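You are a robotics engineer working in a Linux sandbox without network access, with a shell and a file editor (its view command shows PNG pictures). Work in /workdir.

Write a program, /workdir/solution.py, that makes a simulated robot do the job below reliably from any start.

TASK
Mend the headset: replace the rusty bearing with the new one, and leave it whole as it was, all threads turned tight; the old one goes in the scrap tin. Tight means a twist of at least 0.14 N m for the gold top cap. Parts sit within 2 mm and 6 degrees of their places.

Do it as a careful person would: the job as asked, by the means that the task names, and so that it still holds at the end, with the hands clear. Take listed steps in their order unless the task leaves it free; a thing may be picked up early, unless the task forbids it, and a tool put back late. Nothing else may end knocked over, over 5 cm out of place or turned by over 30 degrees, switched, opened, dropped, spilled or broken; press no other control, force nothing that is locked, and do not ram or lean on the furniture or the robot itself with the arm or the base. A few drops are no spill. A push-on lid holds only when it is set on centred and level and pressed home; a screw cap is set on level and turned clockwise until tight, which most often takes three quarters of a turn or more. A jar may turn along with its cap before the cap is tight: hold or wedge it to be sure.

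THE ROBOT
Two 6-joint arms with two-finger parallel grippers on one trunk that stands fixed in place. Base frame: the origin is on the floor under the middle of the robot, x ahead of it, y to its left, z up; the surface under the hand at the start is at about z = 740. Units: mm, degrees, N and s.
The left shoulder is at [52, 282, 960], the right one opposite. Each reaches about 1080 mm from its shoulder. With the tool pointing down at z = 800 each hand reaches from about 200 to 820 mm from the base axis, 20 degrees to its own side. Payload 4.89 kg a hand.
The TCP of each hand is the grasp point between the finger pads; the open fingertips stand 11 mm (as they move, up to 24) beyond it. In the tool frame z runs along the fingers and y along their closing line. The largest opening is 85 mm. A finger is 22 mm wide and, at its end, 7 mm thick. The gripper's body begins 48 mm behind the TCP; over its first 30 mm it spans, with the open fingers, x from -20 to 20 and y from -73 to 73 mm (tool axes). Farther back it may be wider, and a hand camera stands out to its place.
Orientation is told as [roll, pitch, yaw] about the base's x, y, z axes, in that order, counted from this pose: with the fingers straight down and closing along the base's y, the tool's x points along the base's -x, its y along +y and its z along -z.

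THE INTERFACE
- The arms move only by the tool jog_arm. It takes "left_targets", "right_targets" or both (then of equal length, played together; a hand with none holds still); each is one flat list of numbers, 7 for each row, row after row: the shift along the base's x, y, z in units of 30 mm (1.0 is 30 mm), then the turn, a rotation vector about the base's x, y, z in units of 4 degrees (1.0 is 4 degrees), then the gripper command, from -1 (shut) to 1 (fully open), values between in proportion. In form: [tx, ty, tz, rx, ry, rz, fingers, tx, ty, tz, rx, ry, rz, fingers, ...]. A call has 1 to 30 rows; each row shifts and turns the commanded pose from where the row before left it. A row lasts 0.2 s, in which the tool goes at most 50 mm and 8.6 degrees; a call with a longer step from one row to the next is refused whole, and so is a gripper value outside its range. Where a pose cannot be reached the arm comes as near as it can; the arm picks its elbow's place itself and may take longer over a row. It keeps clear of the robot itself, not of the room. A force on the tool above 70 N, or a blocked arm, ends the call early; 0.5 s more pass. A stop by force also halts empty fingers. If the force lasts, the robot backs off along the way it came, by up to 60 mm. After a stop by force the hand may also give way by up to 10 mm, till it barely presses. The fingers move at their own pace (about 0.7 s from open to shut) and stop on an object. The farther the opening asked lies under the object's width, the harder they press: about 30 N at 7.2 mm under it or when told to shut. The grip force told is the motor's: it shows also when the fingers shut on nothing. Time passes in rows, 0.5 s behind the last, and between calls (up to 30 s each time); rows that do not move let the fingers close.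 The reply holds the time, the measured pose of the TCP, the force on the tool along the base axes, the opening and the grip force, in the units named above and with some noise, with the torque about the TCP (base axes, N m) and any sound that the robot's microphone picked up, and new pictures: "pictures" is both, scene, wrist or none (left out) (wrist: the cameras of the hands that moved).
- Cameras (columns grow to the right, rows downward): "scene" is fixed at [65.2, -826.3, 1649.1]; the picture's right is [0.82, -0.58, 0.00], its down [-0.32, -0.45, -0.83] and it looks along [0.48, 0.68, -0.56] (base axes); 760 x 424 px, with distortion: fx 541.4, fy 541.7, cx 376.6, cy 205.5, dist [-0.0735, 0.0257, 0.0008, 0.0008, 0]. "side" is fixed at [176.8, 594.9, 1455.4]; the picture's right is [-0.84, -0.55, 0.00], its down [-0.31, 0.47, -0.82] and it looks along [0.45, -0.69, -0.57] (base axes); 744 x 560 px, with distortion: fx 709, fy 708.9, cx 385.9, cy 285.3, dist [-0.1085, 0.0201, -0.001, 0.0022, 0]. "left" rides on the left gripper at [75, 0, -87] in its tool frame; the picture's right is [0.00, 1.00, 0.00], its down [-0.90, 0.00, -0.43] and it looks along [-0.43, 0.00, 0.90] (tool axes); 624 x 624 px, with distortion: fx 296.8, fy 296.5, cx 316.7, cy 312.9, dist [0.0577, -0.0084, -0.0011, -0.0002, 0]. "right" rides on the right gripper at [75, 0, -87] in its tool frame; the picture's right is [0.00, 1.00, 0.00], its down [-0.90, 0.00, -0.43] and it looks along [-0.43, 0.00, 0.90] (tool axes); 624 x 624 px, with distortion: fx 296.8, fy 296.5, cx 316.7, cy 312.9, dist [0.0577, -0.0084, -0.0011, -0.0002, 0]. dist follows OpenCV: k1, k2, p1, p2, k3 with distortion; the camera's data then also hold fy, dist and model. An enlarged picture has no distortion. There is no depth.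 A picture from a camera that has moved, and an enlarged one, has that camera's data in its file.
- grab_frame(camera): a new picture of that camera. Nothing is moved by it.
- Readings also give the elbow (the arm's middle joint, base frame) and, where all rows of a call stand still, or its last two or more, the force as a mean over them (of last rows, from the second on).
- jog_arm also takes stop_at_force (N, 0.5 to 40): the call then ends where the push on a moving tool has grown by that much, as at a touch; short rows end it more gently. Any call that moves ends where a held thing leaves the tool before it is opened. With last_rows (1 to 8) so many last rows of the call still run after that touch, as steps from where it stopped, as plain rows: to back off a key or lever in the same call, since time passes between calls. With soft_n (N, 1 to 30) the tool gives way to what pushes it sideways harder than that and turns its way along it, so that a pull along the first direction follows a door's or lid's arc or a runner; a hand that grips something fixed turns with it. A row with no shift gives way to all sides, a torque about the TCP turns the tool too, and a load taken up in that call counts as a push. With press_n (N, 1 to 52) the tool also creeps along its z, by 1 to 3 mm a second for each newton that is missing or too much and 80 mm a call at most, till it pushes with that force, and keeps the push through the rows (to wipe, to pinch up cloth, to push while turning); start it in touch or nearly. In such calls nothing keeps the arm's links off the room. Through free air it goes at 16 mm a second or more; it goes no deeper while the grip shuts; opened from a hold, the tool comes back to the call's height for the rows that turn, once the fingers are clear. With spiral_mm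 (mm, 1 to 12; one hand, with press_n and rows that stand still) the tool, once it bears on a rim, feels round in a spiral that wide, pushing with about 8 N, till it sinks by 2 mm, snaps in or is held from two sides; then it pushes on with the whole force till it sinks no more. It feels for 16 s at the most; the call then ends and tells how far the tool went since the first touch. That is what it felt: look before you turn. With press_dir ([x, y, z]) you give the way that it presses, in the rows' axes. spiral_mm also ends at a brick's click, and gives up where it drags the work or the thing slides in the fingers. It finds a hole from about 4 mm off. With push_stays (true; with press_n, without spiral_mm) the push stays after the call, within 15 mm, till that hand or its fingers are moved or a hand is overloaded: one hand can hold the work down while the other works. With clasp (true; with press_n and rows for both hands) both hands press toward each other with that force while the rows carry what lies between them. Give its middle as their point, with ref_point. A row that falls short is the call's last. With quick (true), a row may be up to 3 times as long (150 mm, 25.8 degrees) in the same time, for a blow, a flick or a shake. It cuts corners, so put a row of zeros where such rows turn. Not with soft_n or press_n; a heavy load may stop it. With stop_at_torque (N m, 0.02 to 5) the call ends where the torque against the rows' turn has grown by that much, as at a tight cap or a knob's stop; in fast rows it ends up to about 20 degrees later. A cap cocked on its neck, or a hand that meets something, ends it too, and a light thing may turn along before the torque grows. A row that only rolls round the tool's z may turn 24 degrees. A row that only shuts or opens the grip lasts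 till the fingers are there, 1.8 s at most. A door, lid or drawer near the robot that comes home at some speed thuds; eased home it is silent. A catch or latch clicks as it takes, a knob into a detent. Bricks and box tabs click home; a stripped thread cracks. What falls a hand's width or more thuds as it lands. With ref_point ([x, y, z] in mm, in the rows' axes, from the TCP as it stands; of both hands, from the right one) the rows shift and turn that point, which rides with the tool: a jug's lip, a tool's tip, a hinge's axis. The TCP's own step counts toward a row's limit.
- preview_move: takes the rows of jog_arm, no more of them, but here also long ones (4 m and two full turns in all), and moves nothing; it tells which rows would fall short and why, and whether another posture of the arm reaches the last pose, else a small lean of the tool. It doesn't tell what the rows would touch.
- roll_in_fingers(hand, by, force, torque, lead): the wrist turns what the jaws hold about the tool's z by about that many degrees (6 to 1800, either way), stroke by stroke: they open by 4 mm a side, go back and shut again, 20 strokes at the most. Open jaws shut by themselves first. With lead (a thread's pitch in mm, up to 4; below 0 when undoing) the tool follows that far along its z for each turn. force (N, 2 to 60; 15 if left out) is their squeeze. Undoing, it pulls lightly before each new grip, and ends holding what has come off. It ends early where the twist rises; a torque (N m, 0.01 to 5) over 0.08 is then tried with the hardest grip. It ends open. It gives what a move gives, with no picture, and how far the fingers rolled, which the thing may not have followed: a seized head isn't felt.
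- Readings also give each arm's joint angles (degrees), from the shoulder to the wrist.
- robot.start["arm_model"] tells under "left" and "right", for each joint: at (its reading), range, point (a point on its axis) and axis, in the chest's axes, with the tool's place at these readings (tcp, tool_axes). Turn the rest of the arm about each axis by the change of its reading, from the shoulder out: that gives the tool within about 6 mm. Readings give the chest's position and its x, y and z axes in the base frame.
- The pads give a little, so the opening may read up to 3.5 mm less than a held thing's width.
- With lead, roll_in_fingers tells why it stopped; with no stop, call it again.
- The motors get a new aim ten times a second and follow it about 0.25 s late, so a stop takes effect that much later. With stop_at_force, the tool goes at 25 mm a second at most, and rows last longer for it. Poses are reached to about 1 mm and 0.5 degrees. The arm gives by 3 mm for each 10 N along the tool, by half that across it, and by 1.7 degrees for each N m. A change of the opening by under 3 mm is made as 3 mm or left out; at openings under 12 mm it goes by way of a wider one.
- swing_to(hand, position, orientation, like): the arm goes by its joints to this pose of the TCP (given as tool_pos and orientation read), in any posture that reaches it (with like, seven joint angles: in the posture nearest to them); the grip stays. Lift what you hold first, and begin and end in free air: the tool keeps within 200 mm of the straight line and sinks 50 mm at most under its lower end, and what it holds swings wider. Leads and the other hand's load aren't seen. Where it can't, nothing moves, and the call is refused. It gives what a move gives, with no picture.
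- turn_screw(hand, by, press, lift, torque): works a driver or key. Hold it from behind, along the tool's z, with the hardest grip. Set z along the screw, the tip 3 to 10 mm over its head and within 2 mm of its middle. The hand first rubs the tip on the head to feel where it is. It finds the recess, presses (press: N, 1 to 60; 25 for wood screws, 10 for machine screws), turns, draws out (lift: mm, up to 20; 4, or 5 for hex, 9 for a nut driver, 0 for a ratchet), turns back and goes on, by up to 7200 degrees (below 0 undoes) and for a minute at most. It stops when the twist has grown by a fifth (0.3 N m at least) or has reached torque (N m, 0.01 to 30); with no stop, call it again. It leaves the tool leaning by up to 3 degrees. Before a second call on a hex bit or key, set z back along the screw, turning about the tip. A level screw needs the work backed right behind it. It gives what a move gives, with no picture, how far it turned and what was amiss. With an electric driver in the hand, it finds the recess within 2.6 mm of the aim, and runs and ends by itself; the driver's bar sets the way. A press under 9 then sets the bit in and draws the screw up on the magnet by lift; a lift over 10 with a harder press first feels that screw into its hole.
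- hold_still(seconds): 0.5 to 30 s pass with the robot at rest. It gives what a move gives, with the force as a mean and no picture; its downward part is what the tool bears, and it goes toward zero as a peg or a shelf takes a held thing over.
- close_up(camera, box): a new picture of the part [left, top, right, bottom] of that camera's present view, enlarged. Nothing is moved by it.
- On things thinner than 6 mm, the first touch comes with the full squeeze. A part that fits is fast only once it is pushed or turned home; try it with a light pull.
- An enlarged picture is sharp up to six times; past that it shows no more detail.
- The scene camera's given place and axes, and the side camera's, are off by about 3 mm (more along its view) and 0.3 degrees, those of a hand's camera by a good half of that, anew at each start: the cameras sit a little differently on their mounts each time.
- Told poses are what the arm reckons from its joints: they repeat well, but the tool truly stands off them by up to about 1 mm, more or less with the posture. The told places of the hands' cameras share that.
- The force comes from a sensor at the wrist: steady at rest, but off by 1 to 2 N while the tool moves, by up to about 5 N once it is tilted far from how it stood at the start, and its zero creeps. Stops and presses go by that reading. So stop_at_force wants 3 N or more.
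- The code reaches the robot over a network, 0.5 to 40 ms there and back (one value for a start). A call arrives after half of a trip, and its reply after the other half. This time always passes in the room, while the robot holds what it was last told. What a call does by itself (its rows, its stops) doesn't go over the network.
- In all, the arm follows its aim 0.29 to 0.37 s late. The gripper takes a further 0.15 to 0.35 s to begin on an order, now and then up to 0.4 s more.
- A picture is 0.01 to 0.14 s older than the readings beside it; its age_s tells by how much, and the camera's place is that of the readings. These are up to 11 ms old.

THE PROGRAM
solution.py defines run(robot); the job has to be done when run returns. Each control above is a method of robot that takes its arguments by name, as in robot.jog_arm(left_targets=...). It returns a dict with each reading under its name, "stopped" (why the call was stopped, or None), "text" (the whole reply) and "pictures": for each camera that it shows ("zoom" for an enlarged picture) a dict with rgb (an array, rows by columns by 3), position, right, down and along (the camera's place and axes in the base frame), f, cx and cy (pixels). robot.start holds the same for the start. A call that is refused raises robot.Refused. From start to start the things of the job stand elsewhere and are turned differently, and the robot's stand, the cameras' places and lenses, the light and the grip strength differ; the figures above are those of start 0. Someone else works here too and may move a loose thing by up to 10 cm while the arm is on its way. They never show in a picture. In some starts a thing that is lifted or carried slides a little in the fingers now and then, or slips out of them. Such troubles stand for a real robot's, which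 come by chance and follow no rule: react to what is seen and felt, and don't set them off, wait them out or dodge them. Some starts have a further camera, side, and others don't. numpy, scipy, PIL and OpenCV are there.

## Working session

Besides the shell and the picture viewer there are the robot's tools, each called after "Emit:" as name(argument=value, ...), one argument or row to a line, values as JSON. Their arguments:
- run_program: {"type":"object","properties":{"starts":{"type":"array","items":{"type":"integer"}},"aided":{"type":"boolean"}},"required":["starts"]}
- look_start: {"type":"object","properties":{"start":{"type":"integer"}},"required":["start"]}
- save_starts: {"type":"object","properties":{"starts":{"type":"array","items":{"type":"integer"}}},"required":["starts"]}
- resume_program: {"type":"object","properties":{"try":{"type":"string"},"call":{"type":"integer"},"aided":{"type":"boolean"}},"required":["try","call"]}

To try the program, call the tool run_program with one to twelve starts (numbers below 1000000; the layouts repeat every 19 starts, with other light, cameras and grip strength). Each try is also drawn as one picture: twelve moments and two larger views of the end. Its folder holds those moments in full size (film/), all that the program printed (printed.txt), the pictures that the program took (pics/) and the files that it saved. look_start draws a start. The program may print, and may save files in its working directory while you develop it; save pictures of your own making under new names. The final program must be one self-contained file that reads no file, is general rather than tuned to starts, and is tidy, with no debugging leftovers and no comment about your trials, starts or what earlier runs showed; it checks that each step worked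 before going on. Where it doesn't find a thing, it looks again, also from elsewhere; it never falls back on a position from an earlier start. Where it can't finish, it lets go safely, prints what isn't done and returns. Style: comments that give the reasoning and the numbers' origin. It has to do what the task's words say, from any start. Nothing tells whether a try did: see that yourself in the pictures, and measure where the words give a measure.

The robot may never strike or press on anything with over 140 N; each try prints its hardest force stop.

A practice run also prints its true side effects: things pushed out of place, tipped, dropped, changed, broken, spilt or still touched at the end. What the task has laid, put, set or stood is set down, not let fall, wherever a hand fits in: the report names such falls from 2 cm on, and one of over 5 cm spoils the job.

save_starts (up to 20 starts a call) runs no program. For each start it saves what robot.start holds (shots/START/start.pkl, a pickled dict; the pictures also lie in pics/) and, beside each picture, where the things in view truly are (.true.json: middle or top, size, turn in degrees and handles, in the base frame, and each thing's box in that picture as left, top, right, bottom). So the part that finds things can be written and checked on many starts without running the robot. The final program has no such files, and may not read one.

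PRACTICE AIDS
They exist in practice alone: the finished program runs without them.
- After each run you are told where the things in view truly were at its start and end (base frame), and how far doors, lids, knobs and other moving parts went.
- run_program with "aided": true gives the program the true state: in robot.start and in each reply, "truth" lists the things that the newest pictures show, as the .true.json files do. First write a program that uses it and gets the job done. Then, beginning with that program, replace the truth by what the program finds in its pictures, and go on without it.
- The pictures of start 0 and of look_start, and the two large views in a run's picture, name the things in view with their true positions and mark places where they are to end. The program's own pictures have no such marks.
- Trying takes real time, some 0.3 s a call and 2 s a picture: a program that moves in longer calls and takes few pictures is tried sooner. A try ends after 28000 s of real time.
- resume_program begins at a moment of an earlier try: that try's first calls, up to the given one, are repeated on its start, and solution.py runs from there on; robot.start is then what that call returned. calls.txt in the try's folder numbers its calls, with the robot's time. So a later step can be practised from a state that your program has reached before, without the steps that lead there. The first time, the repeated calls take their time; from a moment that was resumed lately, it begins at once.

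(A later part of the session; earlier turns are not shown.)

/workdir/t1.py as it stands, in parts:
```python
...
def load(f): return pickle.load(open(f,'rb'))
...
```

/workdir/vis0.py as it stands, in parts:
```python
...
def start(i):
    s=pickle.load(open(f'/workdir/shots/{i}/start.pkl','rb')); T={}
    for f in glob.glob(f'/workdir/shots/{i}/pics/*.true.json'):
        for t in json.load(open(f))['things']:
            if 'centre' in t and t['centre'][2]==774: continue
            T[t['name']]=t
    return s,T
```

View /workdir/v/a.png

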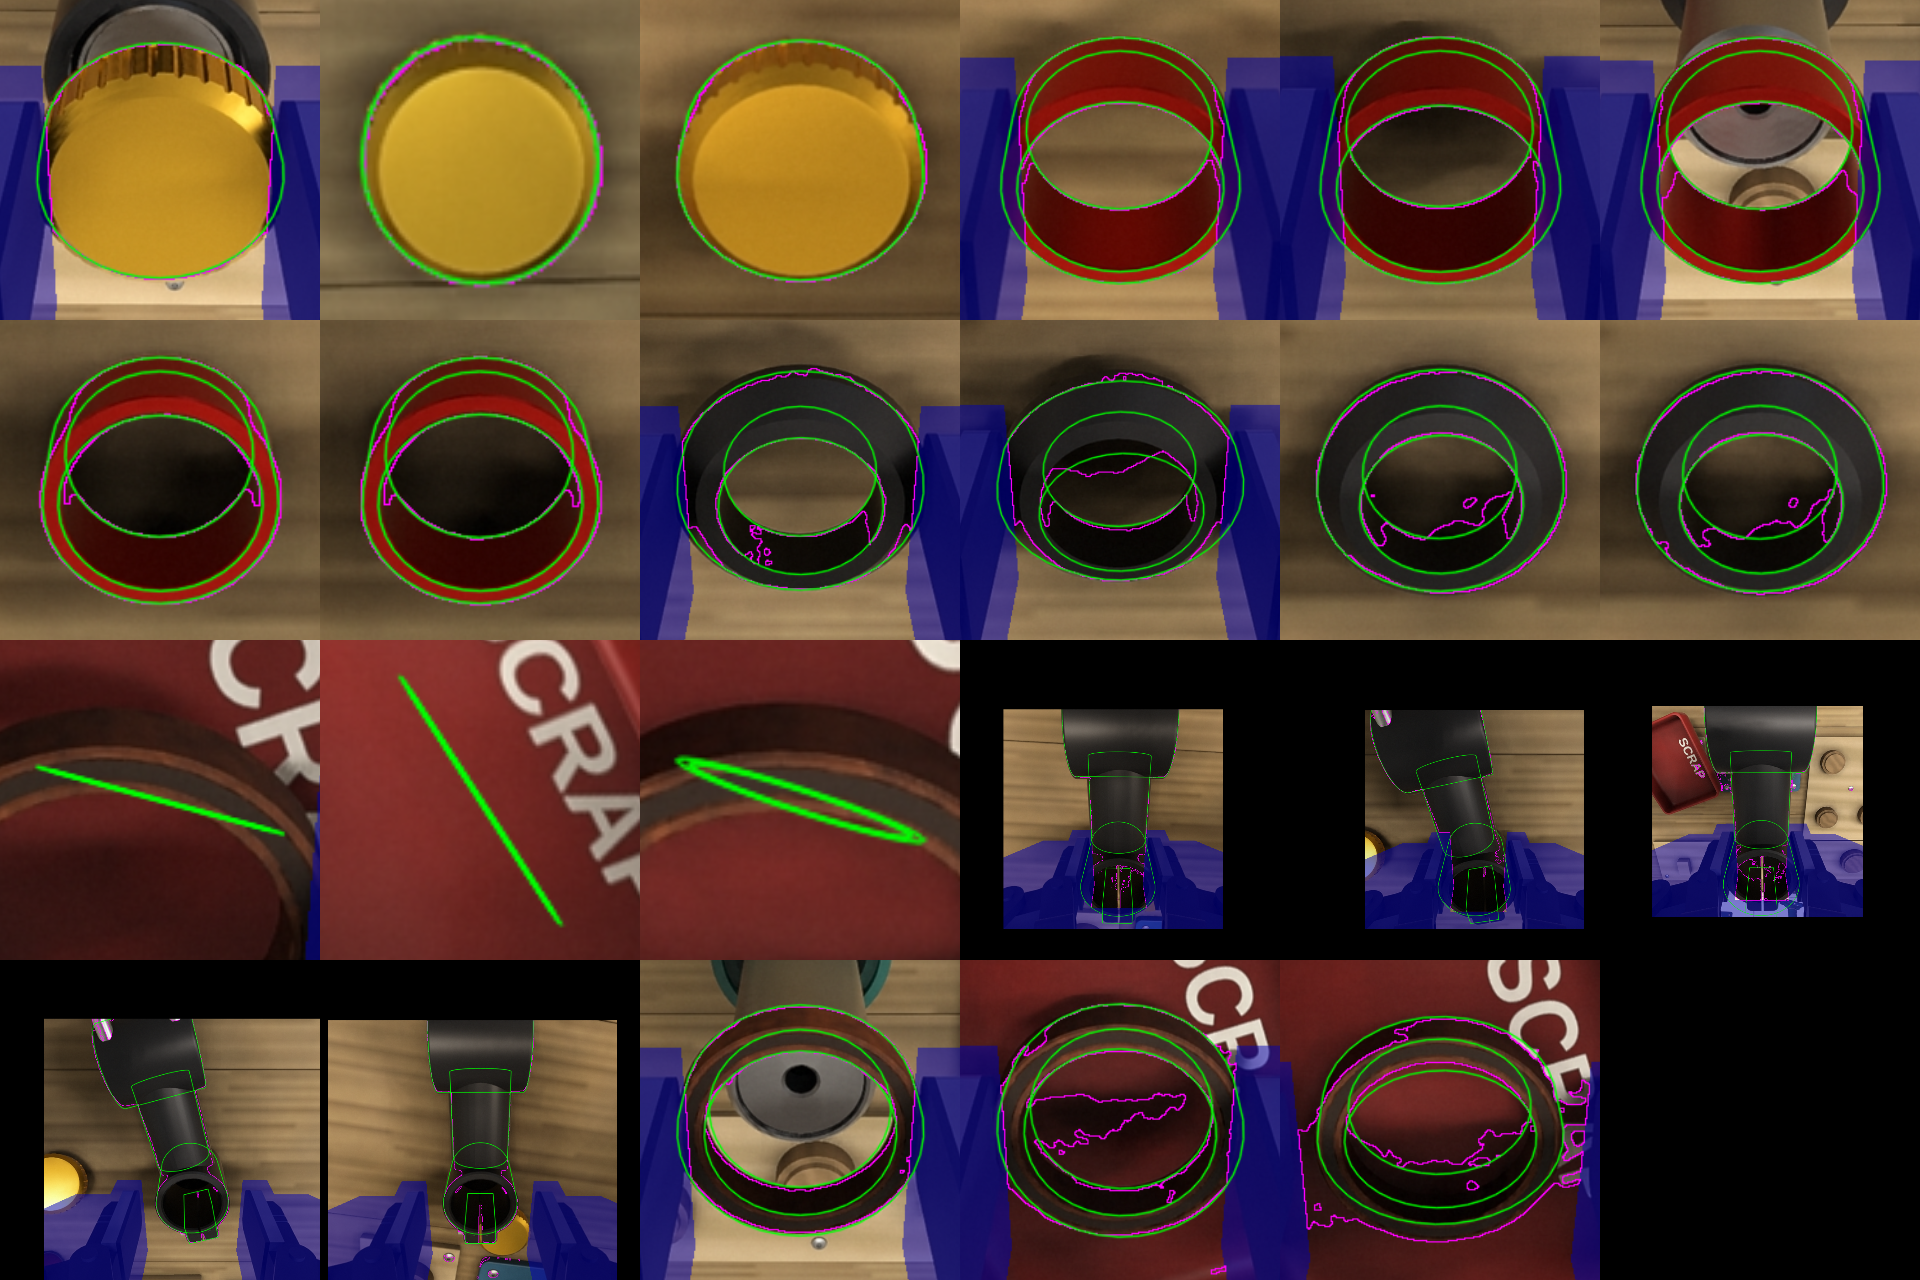

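```bash
cd /workdir && ls -la && cat vc.py
```

```text
total 112
drwxr-xr-x  8 agent agent 4096 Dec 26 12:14 .
drwxr-xr-x 22 root  root  4096 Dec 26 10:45 ..
drwxr-xr-x  2 agent agent 4096 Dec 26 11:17 __pycache__
-rw-r--r--  1 agent agent 2151 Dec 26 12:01 col0.py
-rw-r--r--  1 agent agent 1416 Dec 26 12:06 col1.py
-rw-r--r--  1 agent agent  249 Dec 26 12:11 dims.json
-rwxr-xr-x  1 agent agent  269 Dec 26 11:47 lg.sh
-rw-r--r--  1 agent agent 2214 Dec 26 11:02 lib0.py
-rw-r--r--  1 agent agent 2701 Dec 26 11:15 lib1.py
-rw-r--r--  1 agent agent  613 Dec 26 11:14 mont.py
drwxr-xr-x  2 agent agent 4096 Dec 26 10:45 pics
-rw-r--r--  1 agent agent  680 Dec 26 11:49 pm.py
drwxr-xr-x 23 agent agent 4096 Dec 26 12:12 runs
drwxr-xr-x 21 agent agent 4096 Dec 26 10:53 shots
-rw-r--r--  1 agent agent 4339 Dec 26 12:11 solution.py
drwxr-xr-x  3 agent agent 4096 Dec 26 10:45 start0
-rw-r--r--  1 agent agent 2449 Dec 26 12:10 t1.py
-rw-r--r--  1 agent agent  622 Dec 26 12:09 t2.py
-rw-r--r--  1 agent agent 2585 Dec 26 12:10 t3.py
-rw-r--r--  1 agent agent 1309 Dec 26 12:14 t4.py
drwxr-xr-x  2 agent agent 4096 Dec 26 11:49 v
-rw-r--r--  1 agent agent 9470 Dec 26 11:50 v1.py
-rw-r--r--  1 agent agent 8172 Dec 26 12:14 vc.py
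-rw-r--r--  1 agent agent  975 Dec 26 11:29 vis0.py
import cv2
import numpy as np
from scipy.spatial.transform import Rotation
UP = np.array([0.0, 0.0, 1.0])
def turn(degrees, axis=UP):
    return Rotation.from_rotvec(np.radians(degrees) * np.asarray(axis, float))
def discs(*rings):
    a = np.linspace(0, 2 * np.pi, 36, endpoint=False)
    return np.vstack([np.c_[r * np.cos(a), r * np.sin(a), np.full(36, z)] for r, z in rings])
def box(xs, ys, zs):
    return np.array([(x, y, z) for x in xs for y in ys for z in zs], float)
def fingertip(opening):
    return np.sqrt(57.13 ** 2 - (opening / 2 - 4.93) ** 2) - 32.04
COLOURS = {
    'gold': lambda u, v, l: (v < -0.45) & (u < 0.55),
    'red': lambda u, v, l: (u > 0.55) & (u - 2.5 * v > 0.65),
    'black': lambda u, v, l: ((v > 0.13) | (l < -2.2)) & (u > -0.3) & (u < 0.15) & (l < -0.15),
    'rust': lambda u, v, l: (u > -0.05) & (u < 0.52) & (u + v > 0.15) & (l < -0.6),
    'seal': lambda u, v, l: (v > 0.45) & (u < -0.25) & (u + v > 0.07) & (l > -1.9),
    'tin': lambda u, v, l: (u > 0.45) & (u - 2.5 * v < 0.65),
    'stand': lambda u, v, l: (u < -0.44) & (v > 0.1),
    'bench': lambda u, v, l: (np.hypot(u, v) < 0.13) | (np.hypot(u + 0.33, v - 0.18) < 0.08),
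}
def tones(rgb):
    a = np.log(cv2.GaussianBlur(rgb.astype(np.float32), (0, 0), 0.8) + 6)
    return np.dstack([a[..., 0] - a[..., 1], a[..., 2] - a[..., 1], a[..., 1]])
def wood_tone(rgb):
    t = tones(rgb).reshape(-1, 3)
    return np.median(t[(t[:, 0] > 0.05) & (t[:, 0] < 0.35) & (t[:, 1] < -0.22) & (t[:, 1] > -0.55) & (t[:, 2] > 4.2)], axis=0)
class View:
    def __init__(self, picture, wood, hand, opening, mount):
        self.K = np.array([[picture['f'], 0, picture['cx']], [0, picture.get('fy', picture['f']), picture['cy']], [0, 0, 1]])
        rgb = picture['rgb']
        if 'dist' in picture:
            rgb = cv2.undistort(rgb, self.K, np.array(picture['dist']))
        self.rgb=rgb
        place, attitude = hand
        self.eye = place + attitude.apply(mount[0])
        self.P = self.K @ attitude.apply(mount[1])
        self.tones = tones(rgb) - wood
        self.clear = np.ones(rgb.shape[:2], np.uint8)
        w, tip = opening / 2, fingertip(opening)
        hidden = [box((-22, 60), (-60, 60), (42, 52))]
        for side in (-1, 1):
            hidden.append(box((-13, 30), (side * (w - 1), side * (w + 10)), (-tip - 1.5, 15)))
            hidden.append(np.vstack([box((-16, 30), (side * (w - 1), side * (w + 22)), (-tip + 16,)),
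                                     box((-23, 30), (side * min(w - 1, 12), side * 80), (52,))]))
        for body in hidden:
            cv2.fillConvexPoly(self.clear, cv2.convexHull(self.project(place + attitude.apply(body)).round().astype(np.int32)), 0)
    def project(self, points):
        q = (points - self.eye) @ self.P.T
        return q[..., :2] / np.maximum(q[..., 2:], 10)
    def on_level(self, pixels, z):
        rays = np.concatenate([pixels, np.ones_like(pixels[..., :1])], -1) @ np.linalg.inv(self.P).T
        return self.eye + rays * (z - self.eye[2]) / rays[..., 2:]
    def mask(self, colour):
        m = COLOURS[colour](*np.moveaxis(self.tones, 2, 0)).astype(np.uint8)
        return (m if colour == 'seal' else cv2.medianBlur(m, 5)) * self.clear
class Shape:
    def __init__(self, colour, bodies, bore=()):
        self.colour, self.bodies, self.bore = colour, bodies, bore
        self.points = np.vstack(bodies)
        self.radius = np.linalg.norm(self.points, axis=1).max()
def ring(colour,bore,*outline):
    return Shape(colour,[discs(*outline)],[discs((bore,outline[0][1])),discs((bore,outline[-1][1]))])
def lying(points,axis): return turn(90,axis).apply(points)
def shapes(q={}):
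    g=lambda k,d: q.get(k,d)
    return dict(
    cap=Shape('gold',[discs((g('cr',17),g('cz0',-1.2)),(g('cr',17),g('cz1',7.7)),(g('cr1',14.5),9.7))]),
    sleeve=ring('red',g('sb',14.75),(g('sr',17.05),-7.5),(g('sr',17.05),7.5)),
    cover=ring('black',g('vb',14.7),(16,-5.7),(g('vr',22.7),g('vz0',-4)),(g('vr',22.7),g('vz1',0.9)),(g('vr1',17.3),5.7)),
    rusty=ring('rust',g('rb',16),(g('rr',20.5),-4),(g('rr',20.5),4)),
    new=ring('seal',g('nb',17.6),(g('nr',19.7),4)),
    stem=Shape('black',[discs((g('tr',18),-19.5),(g('tr',18),19.5)),lying(discs((g('ar',14.2),-17),(g('ar',14.2),-60)),(0,1,0)),
        lying(discs((g('kr',19.3),-g('kw',20)),(g('kr',19.3),g('kw',20))),(1,0,0))+(-g('kx',70),0,0),box((15,g('lx',26)),(-g('lw',8),g('lw',8)),(-g('lz',17),g('lz',17)))]))
class Window:
    N = 72
    def __init__(self, view, shape, pose):
        centre, attitude = pose
        pixels = view.project(centre + attitude.apply(shape.points))
        low, high = pixels.min(0), pixels.max(0)
        per_mm = view.K[0, 0] / np.linalg.norm(centre - view.eye)
        self.cell = ((high - low).max() + 30 * per_mm) / self.N
        self.origin = (low + high - self.N * self.cell) / 2
        self.view, self.shape, self.mm = view, shape, self.cell / per_mm
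        self.grid = np.mgrid[:self.N, :self.N][::-1].reshape(2, -1).astype(np.float32)
        at = (self.grid.T * self.cell + self.origin).astype(np.float32).reshape(self.N, self.N, 2)
        def sample(image):
            return cv2.remap(cv2.GaussianBlur(image.astype(np.float32), (0, 0), self.cell / 2), at, None, cv2.INTER_LINEAR)
        self.clear = (sample(view.clear) > 0.97).astype(np.float32)
        self.seen = sample(view.mask(shape.colour)) * self.clear
    def outside(self, pose):
        centre, attitude = pose
        matrix = attitude.as_matrix().T
        def distance(body):
            corners = ((self.view.project(centre + body @ matrix) - self.origin) / self.cell).astype(np.float32)
            hull = cv2.convexHull(corners)[:, 0]
            normals = (np.roll(hull, -1, 0) - hull)[:, ::-1] * np.float32([1, -1])
            normals /= np.linalg.norm(normals, axis=1, keepdims=True) + 1e-9
            return (normals @ self.grid - (normals * hull).sum(1, keepdims=True)).max(0)
        d = np.min([distance(body) for body in self.shape.bodies], axis=0)
        if self.shape.bore:
            d = np.maximum(d, -np.max([distance(end) for end in self.shape.bore], axis=0))
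        return d.reshape(self.N, self.N)
    def drawn(self, pose):
        return (0.5 - 0.5 * np.tanh(self.outside(pose) / 0.7)) * self.clear
    def agreement(self, pose):
        d = self.outside(pose)
        drawn, seen = (d < 0) & (self.clear > 0), (self.seen > 0.5) & (d * self.mm < 6)
        return 2 * (drawn & seen).sum() / max(drawn.sum() + seen.sum(), (d < 0).sum(), 1)
def fit(views, shape, pose, free='xyzab'):
    windows = [Window(view, shape, pose) for view in views]
    axes = np.eye(6)[['xyzabc'.index(k) for k in free]] * (1, 1, 1, 2, 2, 2)
    def moved(step):
        return pose[0] + step[:3], pose[1] * Rotation.from_rotvec(np.radians(step[3:]))
    for blur in (3, 1, 0.3):
        def misfit(at):
            return np.concatenate([cv2.GaussianBlur(w.drawn(at) - w.seen, (0, 0), blur).ravel() for w in windows])
        for _ in range(10):
            now = misfit(pose)
            J = np.array([misfit(moved(0.2 * axis)) - now for axis in axes]) / 0.2
            JJ = J @ J.T
            step = -np.linalg.solve(JJ + (1e-3 * JJ.trace() / blur**-1 + 1e-6) * np.eye(len(axes)), J @ now)
            pose = moved(step / max(1, np.abs(step).max() / 5) @ axes)
            if np.abs(step).max() < 0.1 * blur:
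                break
    return pose, np.mean([w.agreement(pose) for w in windows])
def tilt(att): return np.degrees(np.arccos(np.clip(att.apply(UP)[2],-1,1)))
def overlay(view,shape,pose,size=360):
    im=view.rgb.copy(); m=view.mask(shape.colour)
    im[view.clear==0]=im[view.clear==0]//2+np.uint8([0,0,90])
    e=cv2.morphologyEx(m,cv2.MORPH_GRADIENT,np.ones((2,2),np.uint8))>0; im[e]=(255,0,255)
    for b in list(shape.bodies)+list(shape.bore):
        h=cv2.convexHull((view.project(pose[0]+pose[1].apply(b))*16).astype(np.int32)); cv2.polylines(im,[h],True,(0,255,0),1,cv2.LINE_AA,4)
    px=view.project(pose[0]+pose[1].apply(shape.points)); c=(px.min(0)+px.max(0))/2; r=(px.max(0)-px.min(0)).max()*0.65
    k=size/(2*r); return cv2.warpAffine(im,np.array([[k,0,-k*(c[0]-r)],[0,k,-k*(c[1]-r)]]),(size,size))[...,::-1]
```

```bash
cd /workdir && cat v1.py && cat t1.py && cat t4.py
```

```text
import numpy as np, pickle, cv2
from scipy.spatial.transform import Rotation as Rot
np.set_printoptions(suppress=True,precision=1)
def rot(o): return Rot.from_euler('xyz',o,degrees=True)
def tip(w): return 11+np.sqrt(57.13**2-(37.57-(85-w)/2)**2)-43.04
class Dropped(Exception): pass
class Arm:
    def __init__(s,robot,hand):
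        s.r=robot; s.h=hand; s.last=robot.start; s.g=1.0; s.sync(); s.held=None; s.n=0
    def sync(s): s.p=s.get('tool_pos'); s.R=rot(s.get('orientation'))
    def get(s,k): return np.array(s.last[s.h+'_'+k],float)
    def show(s,tag=''):
        L=s.last
        print(f"{L['time_s']:6.1f}",tag,s.get('tool_pos'),'e',s.get('tool_pos')-s.p,'o',s.get('orientation'),'F',s.get('contact_force'),'Tz',s.get('wrist_torque')[2],'w',s.get('gripper_width'),'j6',s.get('joint angles')[-1],(L['stopped'] or '')[:110],flush=True)
    def jog(s,rows,**kw):
        s.last=s.r.jog_arm(**{s.h+'_targets':[float(x) for r in rows for x in r]},**kw)
        if s.last['stopped'] or 'press_n' in kw or 'soft_n' in kw: s.sync()
        else:
            for r in rows:
                s.p=s.p+30*np.array(r[:3]); s.R=Rot.from_rotvec(np.radians(4*np.array(r[3:6])))*s.R
            if np.linalg.norm(s.get('contact_force'))<2: s.p=s.p+0.5*(s.get('tool_pos')-s.p)
        if s.held and (s.get('gripper_width')<s.held-4 or 'left' in (s.last['stopped'] or '').replace('left hand','')):
            s.show('DROP'); print(s.last['stopped']); print([l for l in s.last['text'].split('\n') if 'sound' in l or 'heard' in l]); s.held=None; raise Dropped()
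        return s.last
    def go(s,*ps,o=None,w=None,step=40,hold=0,**kw):
        if w is not None: s.g=w/42.5-1
        rows=[]; p0=s.p; R0=s.R
        for p in ps:
            p=np.array(p,float); R=R0 if o is None else (o if isinstance(o,Rot) else rot(o))
            d=p-p0; rv=np.degrees((R*R0.inv()).as_rotvec())
            n=int(max(1,np.ceil(np.linalg.norm(d)/step),np.ceil(np.linalg.norm(rv)/8)))
            rows+=[list(d/n/30)+list(rv/n/4)+[s.g]]*n; p0=p; R0=R
        rows+=[[0]*6+[s.g]]*hold
        while rows:
            s.jog(rows[:30],**kw); rows=rows[30:]
            if s.last['stopped']: break
        return s.last['stopped']
    def dz(s,d,**kw): return s.go(s.p+[0,0,d],**kw)
    def roll(s,deg,dz=0,step=23.9,**kw):
        n=int(np.ceil(abs(deg)/step))
        return s.jog([[0,0,dz/n/30,0,0,deg/n/4,s.g]]*n,**kw)['stopped']
    def j6(s,to): 
        d=s.get('joint angles')[-1]-to
        return d if s.h=='right' else d
    def width(s,w):
        s.g=float(np.clip(w/85*2-1,-1,1)); return s.jog([[0]*6+[s.g]])
    def pic(s,name,box=None):
        r=s.r.grab_frame(camera=s.h) if box is None else s.r.close_up(camera=s.h,box=box)
        p=r['pictures'][s.h if box is None else 'zoom']; p['tool']=(s.get('tool_pos'),s.get('orientation'),s.get('gripper_width')); p['truth']=r.get('truth')
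        s.n+=1; pickle.dump(p,open(f'{s.n:02d}_{name}.pkl','wb')); return r
def find(r,name):
    for t in r.get('truth',[]):
        if name in t['name'] and 'centre' in t and not (t['name']=='new bearing' and t['centre'][2]==774 and t['yaw']==-90 and t['foot_top_z']==[770,778]): return t
PART=dict(cap=('gold top cap',34,914.8,10.2),stem=('black stem',37,883,5),sleeve=('red steerer',34,868,1),cover=('bearing cover',46,856.6,-0.6),rusty=('rusty',41,851,4.5),new=('new bearing',41,851,0.5))
Z=[156,156,468,468]
def run(robot):
    T=robot.start['truth']; H=np.array(find(robot.start,'top cap')['centre'][:2])
    tin=[t for t in T if t['name']=='scrap tin'][0]; tin=np.array((tin.get('top') or tin['centre'])[:2])
    base=dict(left=np.array([60,420.]),right=np.array([60,-420.]))
    cost={h:max(np.linalg.norm(H-b)+40,np.linalg.norm(H+[-17,-112]-b),np.linalg.norm(tin-b)-90) for h,b in base.items()}
    h=min(cost,key=cost.get); o='left' if h=='right' else 'right'
    a=Arm(robot,h); b=Arm(robot,o); O=[0,0,0]
    b.go([380,np.sign(base[o][1])*560,1200]); a.last=b.last
    print('hand',h,cost)
    a.go([H[0]-110,H[1],1060],o=O); a.pic('survey')
    a.go([*H,975]); a.pic('cap0',Z); a.width(0)
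    a.go([*H,964]); a.dz(-10,step=1.5,stop_at_force=3); a.show('touch cap')
    a.go([*H,975],w=46)
    j=a.get('joint angles')[-1]; a.roll(20); sg=np.sign(j-a.get('joint angles')[-1]); print('sg',sg)
    def to_j6(v): a.roll(sg*(a.get('joint angles')[-1]-v*sg))
    to_j6(165); a.pic('cap1',Z)
    a.go([*H,948.5],step=20)
    for i in range(7):
        a.width(0)
        if i==0: a.pic('capgrip',Z); a.roll(30,0.08,step=8); a.roll(300,300/360)
        else: a.roll(330,330/360)
        a.show('turned')
        if i>=4:
            z=a.p[2]; a.dz(3,hold=1); a.show('pull')
            if a.get('contact_force')[2]>-3: break
            a.dz(-3)
        a.width(44); a.roll(-330); a.go([*H,948.5+(i+1)*330/360])
    spots=[H+[-140,y] for y in (0,-85,85,-170,170,255,-255)]
    spots=[p for p in spots if np.linalg.norm(p-tin)>125 and np.linalg.norm(p-base[h])<900]
    where={}; dest=dict(stem=spots[1],cap=spots[3],sleeve=spots[2],cover=spots[0],rusty=tin)
    def report(k,tag):
        t=find(a.pic(k+'_'+tag,Z),PART[k][0])
        if t: print('      ',k,tag,'rel',np.array(t['centre'])-a.get('tool_pos'),'abs',t['centre'],t['yaw'],t['tilt'])
        return t
    def axis(k,t):
        c=np.array(t['centre'],float); y=np.radians(t['yaw']+90)
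        return (c[:2]+(32*np.array([np.cos(y),np.sin(y)]) if k=='stem' else 0)),t['foot_top_z'][0],t['yaw']+90 if k=='stem' else 0
    def lost(k):
        a.last=robot.hold_still(seconds=1)
        a.go([*a.p[:2],max(a.p[2],975)],w=85,o=O); a.go([H[0]-110,H[1],1060]); t=find(a.pic(k+'_lost'),PART[k][0])
        t=t or find(robot.grab_frame(camera='scene'),PART[k][0])
        print('   lost',k,t); where[k]=axis(k,t)
        if t['tilt']>10: raise RuntimeError('tilted')
    def grab(k):
        name,d,seat,g=PART[k]; xy,z,yaw=where[k]
        on=np.linalg.norm(xy-H)<3
        zz=z+g+tip(d) if on or z>745 else max(z+g,740.8)+tip(d)
        if not on:
            a.go([*a.p[:2],max(a.p[2],850)],w=d+14)
            if np.linalg.norm(a.p[:2]-H)<100 or k=='new': a.go([*a.p[:2],975],[*xy,975])
            a.go([*xy,a.p[2]],[*xy,zz+35],o=[0,0,yaw])
            t=report(k,'above')
            if t and np.linalg.norm(axis(k,t)[0]-xy)>2:
                print('MOVED',k); where[k]=axis(k,t); return grab(k)
        else:
            a.go([*a.p[:2],970],[*xy,970],o=O,w=d+12); report(k,'above')
        if k=='rusty' and on:
            a.go([*xy,zz+8],step=25); a.width(44.5); a.dz(-12,step=1.5,stop_at_force=3); a.show('touch tube'); a.dz(0.5)
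        else: a.go([*xy,zz+4],[*xy,zz],step=25)
        a.width(0); a.show('shut '+k); a.held=d
        a.under=a.get('tool_pos')[2]-z
        if on: a.go([*xy,930+a.under],step=15)
        else: a.dz(30,step=15)
        a.show('lifted'); report(k,'held')
    def park(k):
        d=PART[k][1]; xy=dest[k]; z=(744 if k=='rusty' else 740)+a.under; o=rot(O)
        out=np.linalg.norm(xy-base[h])-905
        if out>0:
            u=(xy-base[h])/np.linalg.norm(xy-base[h]); ang=np.arcsin(out/242); o=Rot.from_rotvec(ang*np.array([u[1],-u[0],0])); xy=xy-u*a.under*np.sin(ang); z+=6
        if np.linalg.norm(a.p[:2]-H)<5: a.go([H[0]-55,H[1],a.p[2]],step=30)
        if k=='rusty': a.go([H[0]-110,H[1]-30,z+60],[H[0]-80,H[1]-110,z+50],[*xy,z+45],o=o,step=30)
        else: a.go([H[0]-110,(H[1]+xy[1])/2,z+90],[*xy,z+45],o=o,step=30)
        a.go([*xy,z+8],step=20); report(k,'carried')
        a.dz(-20,step=2,stop_at_force=3); a.show('down'); a.held=None
        a.width(d+12); a.dz(35); t=report(k,'put'); where[k]=axis(k,t)
    def fit(k):
        name,d,seat,g=PART[k]; top=930+a.under
        a.go([*a.p[:2],a.p[2]+30],[H[0]-70,H[1]+0.5*(a.p[1]-H[1]),top],[*H,top],o=O,step=30); report(k,'over'); a.show('over')
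        if k=='cap':
            to_j6(-165); a.go([*H,top-6]); a.dz(-14,step=1.5,stop_at_force=4); a.show('cap in'); return
        a.go([*H,seat+a.under-3],step=5,stop_at_force=10); a.show('slid on'); print('      bottom',a.get('tool_pos')[2]-a.under)
        a.held=None; a.width(d+10); a.go([*H,970],step=30); report(k,'fitted')
    def persist(k,last,held=False):
        for n in range(5):
            try:
                if not held: grab(k)
                return last(k)
            except Dropped: lost(k); held=False
    a.held=34; a.under=a.get('tool_pos')[2]-3-919.2
    def capoff(k):
        if np.linalg.norm(a.p[:2]-H)<5:
            a.dz(10); y=a.get('orientation')[2]; a.roll(-y if y>0 else -y-360); report(k,'held')
        park(k)
    persist('cap',capoff,True)
    for k in ('stem','sleeve','cover','rusty'):
        where[k]=(H,PART[k][2],0); persist(k,park)
    a.dz(40); a.pic('tin')
    where['new']=(H+[-17,-112],758,0)
    for k in ('new','cover','sleeve','stem','cap'): persist(k,fit)
    a.held=None; total=0
    for i in range(8):
        for part in ((330,23.9),) if total<1000 else ((165,6),(165,6)):
            j=a.get('joint angles')[-1]
            st=a.roll(-part[0],0,step=part[1],press_n=4,stop_at_torque=0.1); total+=abs(a.get('joint angles')[-1]-j); a.show(f'screw {total:.0f}')
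            if st: break
        if st: break
        a.width(44); a.roll(330); a.go([*H,a.p[2]]); a.width(0)
    for i in range(6):
        if abs(a.get('wrist_torque')[2])>0.24: break
        a.roll(-3); a.show('more')
    a.width(50); a.dz(25); r=a.pic('end',Z)
    for k in PART: print(k,find(robot.grab_frame(camera='scene') if k=='cap' else r,PART[k][0]))
import pickle,glob,time,sys
from vc import *
np.set_printoptions(suppress=True,precision=2,linewidth=200)
S=[0,1,3,4,6,9,12,16]
H={0:(605,25),1:(905,-175),3:(605,225),4:(855,75),6:(555,-225),9:(705,25),12:(555,75),16:(805,25)}
NAME=dict(cap='gold top cap',stem='black stem',sleeve='red steerer',cover='bearing cover',rusty='rusty',new='new bearing')
def files(s,n): return sorted(glob.glob(f'runs/009_start{s}/*_{n}.pkl'))
def load(f): return pickle.load(open(f,'rb'))
WOOD={s:wood_tone(load(files(s,'survey')[0])['rgb']) for s in S}
def hand(p): return p['tool'][0],Rotation.from_euler('xyz',p['tool'][1],degrees=True)
def mount0(s):
    p=load(files(s,'survey')[0]); P,A=hand(p)
    return A.inv().apply(p['position']-P),A.inv().apply([p['right'],p['down'],p['along']])
M={s:mount0(s) for s in S}
def view(s,p,shift=np.zeros(3)): return View(p,WOOD[s],hand(p),float(p['tool'][2]),(M[s][0]+shift,M[s][1]))
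def truth(p,k):
    for t in p['truth']:
        if NAME[k] in t['name'] and 'centre' in t and t['centre'][2]!=774:
            c=np.array(t['centre']); R=turn(t['yaw']+90 if k=='stem' else 0)
            if k=='stem': c=c+R.apply([32,0,0])
            return c,R,t['tilt']
I=Rotation.identity()
def calibrate(s,sh):
    cs=[];Rs=[]
    for n in ('cap0','cap1'):
        p=load(files(s,n)[0]); (c,_),sc=fit([view(s,p)],sh['cap'],(np.array([*H[s],924.4])+[2,-2,1],I),'xyz'); cs.append(c); Rs.append(hand(p)[1].as_matrix())
    A=np.vstack([np.c_[np.eye(3)[:,:2],-R] for R in Rs]); b=np.concatenate([c-[0,0,924.4] for c in cs])
    x=np.linalg.lstsq(A,b,rcond=None)[0]
    return x[:2],x[2:],sc,cs[0][2]-cs[1][2]
if __name__=='__main__':
    sh=shapes(); ims=[]
    for s in S:
        C,e,sc,dz=calibrate(s,sh); print(s,WOOD[s],'H err',C-H[s],'shift',e,round(sc,3),round(dz,2))
        if s in (3,16,6):
          for k,n in (('cap','cap0'),('cap','cap_held'),('stem','stem_over'),('sleeve','sleeve_held'),('cover','cover_held'),('rusty','rusty_carried'),('new','new_over'),('stem','stem_put'),('cover','cover_put'),('stem','survey')):
            p=load(files(s,n)[0]); c,R,ti=truth(p,k); v=view(s,p,e); t0=time.time()
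            pose,sc=fit([v],sh[k],(c+[3,-2,2],R),'xyzabc' if k=='stem' else 'xyzab'); print('   ',n,pose[0]-c,(R.inv()*pose[1]).as_rotvec(degrees=True),ti,round(sc,3),round(time.time()-t0,2))
            ims.append(overlay(v,sh[k],pose))
    cv2.imwrite('v/a.png',np.vstack([np.hstack(ims[i:i+5]) for i in range(0,20,5)]))
from t1 import *
import json,os
Q=eval(sys.argv[1]) if len(sys.argv)>1 else {}
ks=sys.argv[2].split(',') if len(sys.argv)>2 else ['cap','sleeve','cover','new','stem','rusty']
HALF=dict(cap=9.7,sleeve=7.5,cover=5.7,stem=20,new=4,rusty=4)
sh=shapes(Q); CE={s:calibrate(s,sh) for s in S}; print('H err',np.array([CE[s][0]-H[s] for s in S]).T); ims=[]
for k in ks:
  for tag in ('held','carried','over','put','above'):
    Er=[]
    for s in S:
        for f in files(s,f'{k}_{tag}'):
            p=load(f); t=truth(p,k)
            if t is None or t[2]>1: continue
            c,R,_=t; on=np.linalg.norm(c[:2]-H[s])<3
            if on and (tag=='above' or k=='cover'): continue
            if tag in('put','above'): c[2]=(758 if k=='new' else 744 if k=='rusty' else 740)+HALF[k]
            v=view(s,p,CE[s][1]); pose,sc=fit([v],sh[k],(c+[2,-1,-2],R),'xyzabc' if k=='stem' else 'xyzab')
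            Er.append(np.r_[pose[0]-c,(R.inv()*pose[1]).as_rotvec(degrees=True),sc])
            if len(Er)==2: ims.append(overlay(v,sh[k],pose,320))
    if Er: Er=np.array(Er); print(k.ljust(6),tag.ljust(7),len(Er),'med',np.median(Er,0),'sd',Er.std(0)[:6],'min',Er[:,6].min().round(2),flush=True)
while len(ims)%6: ims.append(ims[0]*0)
cv2.imwrite('v/a.png',np.vstack([np.hstack(ims[i:i+6]) for i in range(0,len(ims),6)]))
```

View /workdir/start0/pics/000_scene.png

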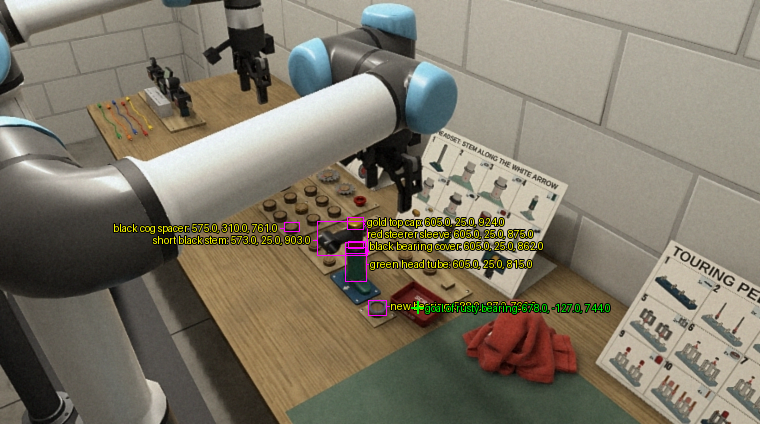

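```bash
cd /workdir && cat pm.py mont.py lg.sh && python3 -c "
import pickle,numpy as np,cv2
for s in range(19):
    d=pickle.load(open(f'shots/{s}/start.pkl','rb'))
    print(s,d['left_tool_pos'],d['left_orientation'],d['right_tool_pos'],d['right_orientation'],list(d['pictures']),d['chest position'], np.round(d['pictures']['scene']['position']))
print(d.keys()); print(d['arm_model']); print(d['pictures']['left'].keys())
rows=[]
for s in range(19):
    d=pickle.load(open(f'shots/{s}/start.pkl','rb'))
    rows.append(np.hstack([cv2.resize(d['pictures'][h]['rgb'],(240,240),interpolation=cv2.INTER_AREA) for h in ('right','left')]))
rows.append(rows[0]*0)
cv2.imwrite('v/a.png',np.vstack([np.hstack(rows[i:i+4]) for i in range(0,20,4)])[...,::-1])
"
```

```text
import sys,pickle,cv2,numpy as np,glob
# usage: pm.py out cols size patterns...
out,cols,size=sys.argv[1],int(sys.argv[2]),int(sys.argv[3]); ims=[]
for pat in sys.argv[4:]:
  for f in sorted(glob.glob(pat)):
    p=pickle.load(open(f,'rb')); a=np.ascontiguousarray(p['rgb'][...,::-1]); h,w=a.shape[:2]; k=size/max(h,w)
    a=cv2.resize(a,(int(w*k),int(h*k)),interpolation=cv2.INTER_AREA)
    b=np.zeros((size,size,3),np.uint8); b[:a.shape[0],:a.shape[1]]=a
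    cv2.putText(b,'/'.join(f.split('/')[-2:])[:-4],(4,14),0,0.45,(0,255,255),1); ims.append(b)
while len(ims)%cols: ims.append(ims[0]*0)
cv2.imwrite(out,np.vstack([np.hstack(ims[k:k+cols]) for k in range(0,len(ims),cols)]))
import sys,cv2,numpy as np
# usage: mont.py out cols size files...
out,cols,size=sys.argv[1],int(sys.argv[2]),int(sys.argv[3])
ims=[]
for f in sys.argv[4:]:
    a=cv2.imread(f); h,w=a.shape[:2]; k=size/max(h,w)
    a=cv2.resize(a,(int(w*k),int(h*k)),interpolation=cv2.INTER_AREA)
    b=np.zeros((size,size,3),np.uint8); b[:a.shape[0],:a.shape[1]]=a
    cv2.putText(b,'/'.join(f.split('/')[-3:]).replace('runs/','').replace('pics/','')[:-4],(4,14),0,0.45,(0,255,255),1); ims.append(b)
while len(ims)%cols: ims.append(ims[0]*0)
cv2.imwrite(out,np.vstack([np.hstack(ims[k:k+cols]) for k in range(0,len(ims),cols)]))
#!/bin/bash
sed -E "s/ e \[[^]]*\]//; s/ Tz [-0-9.]+//; s/ j6 [-0-9.]+//; s/'size.*'yaw'/yaw/; s/\{'name': //; s/ +/ /g; s/the force on the tool (changed|passed its)/F/; s/by as much.*//; s/\(the readings.*//; s/stopped in //; s/\((left|right) hand\)//" $1/printed.txt
0 [496.4, 260.5, 1192.0] [0.0, -0.1, 0.0] [517.4, -216.0, 1165.7] [0.0, 0.0, 0.0] ['scene', 'right', 'left', 'side'] [0.2, 0.0, 960.1] [  65. -826. 1649.]
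1 [380.8, 73.1, 1217.4] [0.0, 0.0, 0.0] [442.9, -343.4, 1213.1] [0.0, 0.0, 0.0] ['scene', 'right', 'left', 'side'] [0.1, -0.1, 960.1] [ 593. -950. 1547.]
2 [529.9, 181.5, 1180.9] [0.0, 0.0, -0.1] [491.1, -269.8, 1189.7] [0.0, 0.0, 0.0] ['scene', 'right', 'left', 'side'] [0.1, 0.1, 959.9] [ 146. -597. 1401.]
3 [567.6, 483.2, 1188.1] [0.0, 0.0, 0.0] [468.9, -73.7, 1197.2] [0.0, -0.1, 0.1] ['scene', 'right', 'left', 'side'] [-0.0, -0.1, 960.0] [ 174.  723. 1473.]
4 [568.4, 292.6, 1114.6] [0.0, 0.1, 0.1] [511.9, -228.1, 1213.5] [0.0, 0.0, 0.0] ['scene', 'right', 'left', 'side'] [0.2, -0.1, 960.2] [ 580. -612. 1583.]
5 [524.2, 199.0, 1189.5] [0.0, 0.0, -0.1] [533.7, -170.0, 1154.2] [0.0, 0.1, 0.0] ['scene', 'right', 'left', 'side'] [0.1, 0.3, 959.9] [ 535. -693. 1496.]
6 [471.7, -52.6, 1145.2] [0.0, -0.1, 0.0] [473.5, -422.9, 1151.6] [0.1, 0.0, -0.1] ['scene', 'right', 'left', 'side'] [-0.0, -0.1, 960.2] [   2. -712. 1412.]
7 [395.3, 533.7, 1193.0] [0.0, 0.0, 0.1] [472.9, 35.0, 1131.9] [0.0, 0.0, 0.0] ['scene', 'right', 'left', 'side'] [-0.1, 0.1, 960.0] [-260. 1274. 1873.]
8 [580.9, 419.1, 1195.6] [0.0, 0.0, -0.1] [470.5, -58.5, 1176.1] [0.0, 0.0, 0.0] ['scene', 'right', 'left', 'side'] [0.1, 0.1, 959.8] [ 484. -463. 1500.]
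9 [496.5, 260.2, 1190.9] [0.0, 0.0, 0.0] [509.9, -232.8, 1146.1] [0.0, 0.0, 0.0] ['scene', 'right', 'left', 'side'] [-0.1, 0.1, 960.1] [ 890. -766. 1867.]
10 [470.3, 304.7, 1212.7] [0.0, 0.0, 0.0] [462.5, -108.6, 1166.8] [0.0, -0.1, -0.1] ['scene', 'right', 'left', 'side'] [0.0, -0.1, 960.1] [ 623. -693. 1877.]
11 [505.6, 241.5, 1127.1] [-0.1, 0.1, -0.2] [452.7, -142.2, 1217.5] [0.1, -0.1, 0.1] ['scene', 'right', 'left', 'side'] [0.0, 0.1, 959.9] [ 484. -662. 1424.]
12 [561.3, 329.2, 1197.3] [0.0, 0.0, 0.0] [517.1, -216.9, 1198.5] [0.0, -0.1, -0.1] ['scene', 'right', 'left', 'side'] [0.0, -0.1, 960.0] [ 278.  692. 1470.]
13 [451.2, 146.5, 1192.4] [0.0, 0.0, 0.0] [557.8, -239.3, 1193.0] [0.0, 0.0, -0.1] ['scene', 'right', 'left', 'side'] [-0.0, -0.0, 959.9] [ 969. -478. 1585.]
14 [557.9, 273.5, 1114.5] [0.0, 0.0, 0.0] [533.4, -171.6, 1127.5] [0.1, 0.0, 0.0] ['scene', 'right', 'left', 'side'] [0.1, -0.1, 960.1] [ 222. -379. 1640.]
15 [474.0, -11.4, 1112.7] [0.0, 0.0, 0.0] [505.3, -507.2, 1162.7] [-0.1, -0.1, 0.1] ['scene', 'right', 'left', 'side'] [0.0, 0.0, 959.9] [ 144. -856. 1507.]
16 [526.4, 192.3, 1204.2] [0.0, 0.0, 0.0] [503.1, -247.6, 1154.9] [0.0, 0.0, -0.1] ['scene', 'right', 'left', 'side'] [0.0, -0.1, 960.1] [ 442. -630. 1537.]
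17 [537.5, 549.8, 1172.7] [0.0, 0.0, 0.0] [473.9, 18.7, 1141.0] [0.0, 0.0, 0.0] ['scene', 'right', 'left', 'side'] [0.1, -0.0, 960.0] [ 504. -340. 1517.]
18 [488.7, 275.0, 1210.6] [0.0, -0.1, 0.1] [531.1, -178.7, 1137.7] [0.0, 0.1, 0.0] ['scene', 'right', 'left', 'side'] [-0.1, -0.0, 960.0] [ 118.  698. 1449.]
dict_keys(['stopped', 'text', 'time_s', 'left_tool_pos', 'left_orientation', 'left_contact_force', 'left_wrist_torque', 'left_gripper_width', 'left_grip_force', 'left_joint angles', 'left_elbow', 'right_tool_pos', 'right_orientation', 'right_contact_force', 'right_wrist_torque', 'right_gripper_width', 'right_grip_force', 'right_joint angles', 'right_elbow', 'chest position', 'chest axes', 'pictures', 'arm_model'])
{'left': {'at': [1.46, -7.22, 0.0, 86.8, 79.64, 90.0, 1.54], 'range': [[-170.0, 170.0], [-95.0, 112.0], [0.0, 0.0], [2.0, 164.0], [-66.0, 273.0], [-170.0, 170.0], [-175.0, 175.0]], 'point': [[60.0, 420.0, 0.0], [56.5, 282.0, 0.0], [56.5, 282.0, 0.0], [6.4, 414.4, 421.6], [391.8, 404.5, 492.6], [388.6, 277.6, 492.6], [488.7, 275.0, 392.7]], 'axis': [[0.0, 0.0, -1.0], [0.0256, 0.9997, 0.0], [0.0, 0.0, 0.0], [0.0256, 0.9997, 0.0], [-0.0256, -0.9997, 0.0], [0.9997, -0.0256, 0.0011], [-0.0011, 0.0, 1.0]], 'slides': [False, False, False, False, False, False, False], 'tcp': [488.8, 275.0, 250.6], 'tool_axes': [[-1.0, -0.0013, -0.0011], [-0.0013, 1.0, 0.0], [0.0011, 0.0, -1.0]]}, 'right': {'at': [12.41, 2.75, 0.0, 87.93, 90.6, 89.96, 12.38], 'range': [[-170.0, 170.0], [-95.0, 112.0], [0.0, 0.0], [2.0, 164.0], [-66.0, 273.0], [-170.0, 170.0], [-175.0, 175.0]], 'point': [[60.0, -420.0, 0.0], [30.3, -285.2, 0.0], [30.3, -285.2, 0.0], [78.4, -408.8, 424.5], [461.2, -324.5, 419.9], [433.9, -200.5, 419.9], [531.4, -179.0, 319.7]], 'axis': [[0.0, 0.0, 1.0], [-0.215, 0.9766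, 0.0], [0.0, 0.0, 0.0], [-0.215, 0.9766, 0.0], [0.215, -0.9766, 0.0], [-0.9766, -0.215, 0.0013], [-0.0014, 0.0003, -1.0]], 'slides': [False, False, False, False, False, False, False], 'tcp': [531.2, -178.9, 177.7], 'tool_axes': [[-1.0, -0.0006, 0.0014], [-0.0006, 1.0, 0.0003], [-0.0014, 0.0003, -1.0]]}}
dict_keys(['position', 'right', 'down', 'along', 'f', 'cx', 'cy', 'fy', 'dist', 'model', 'age_s', 'rgb'])
```

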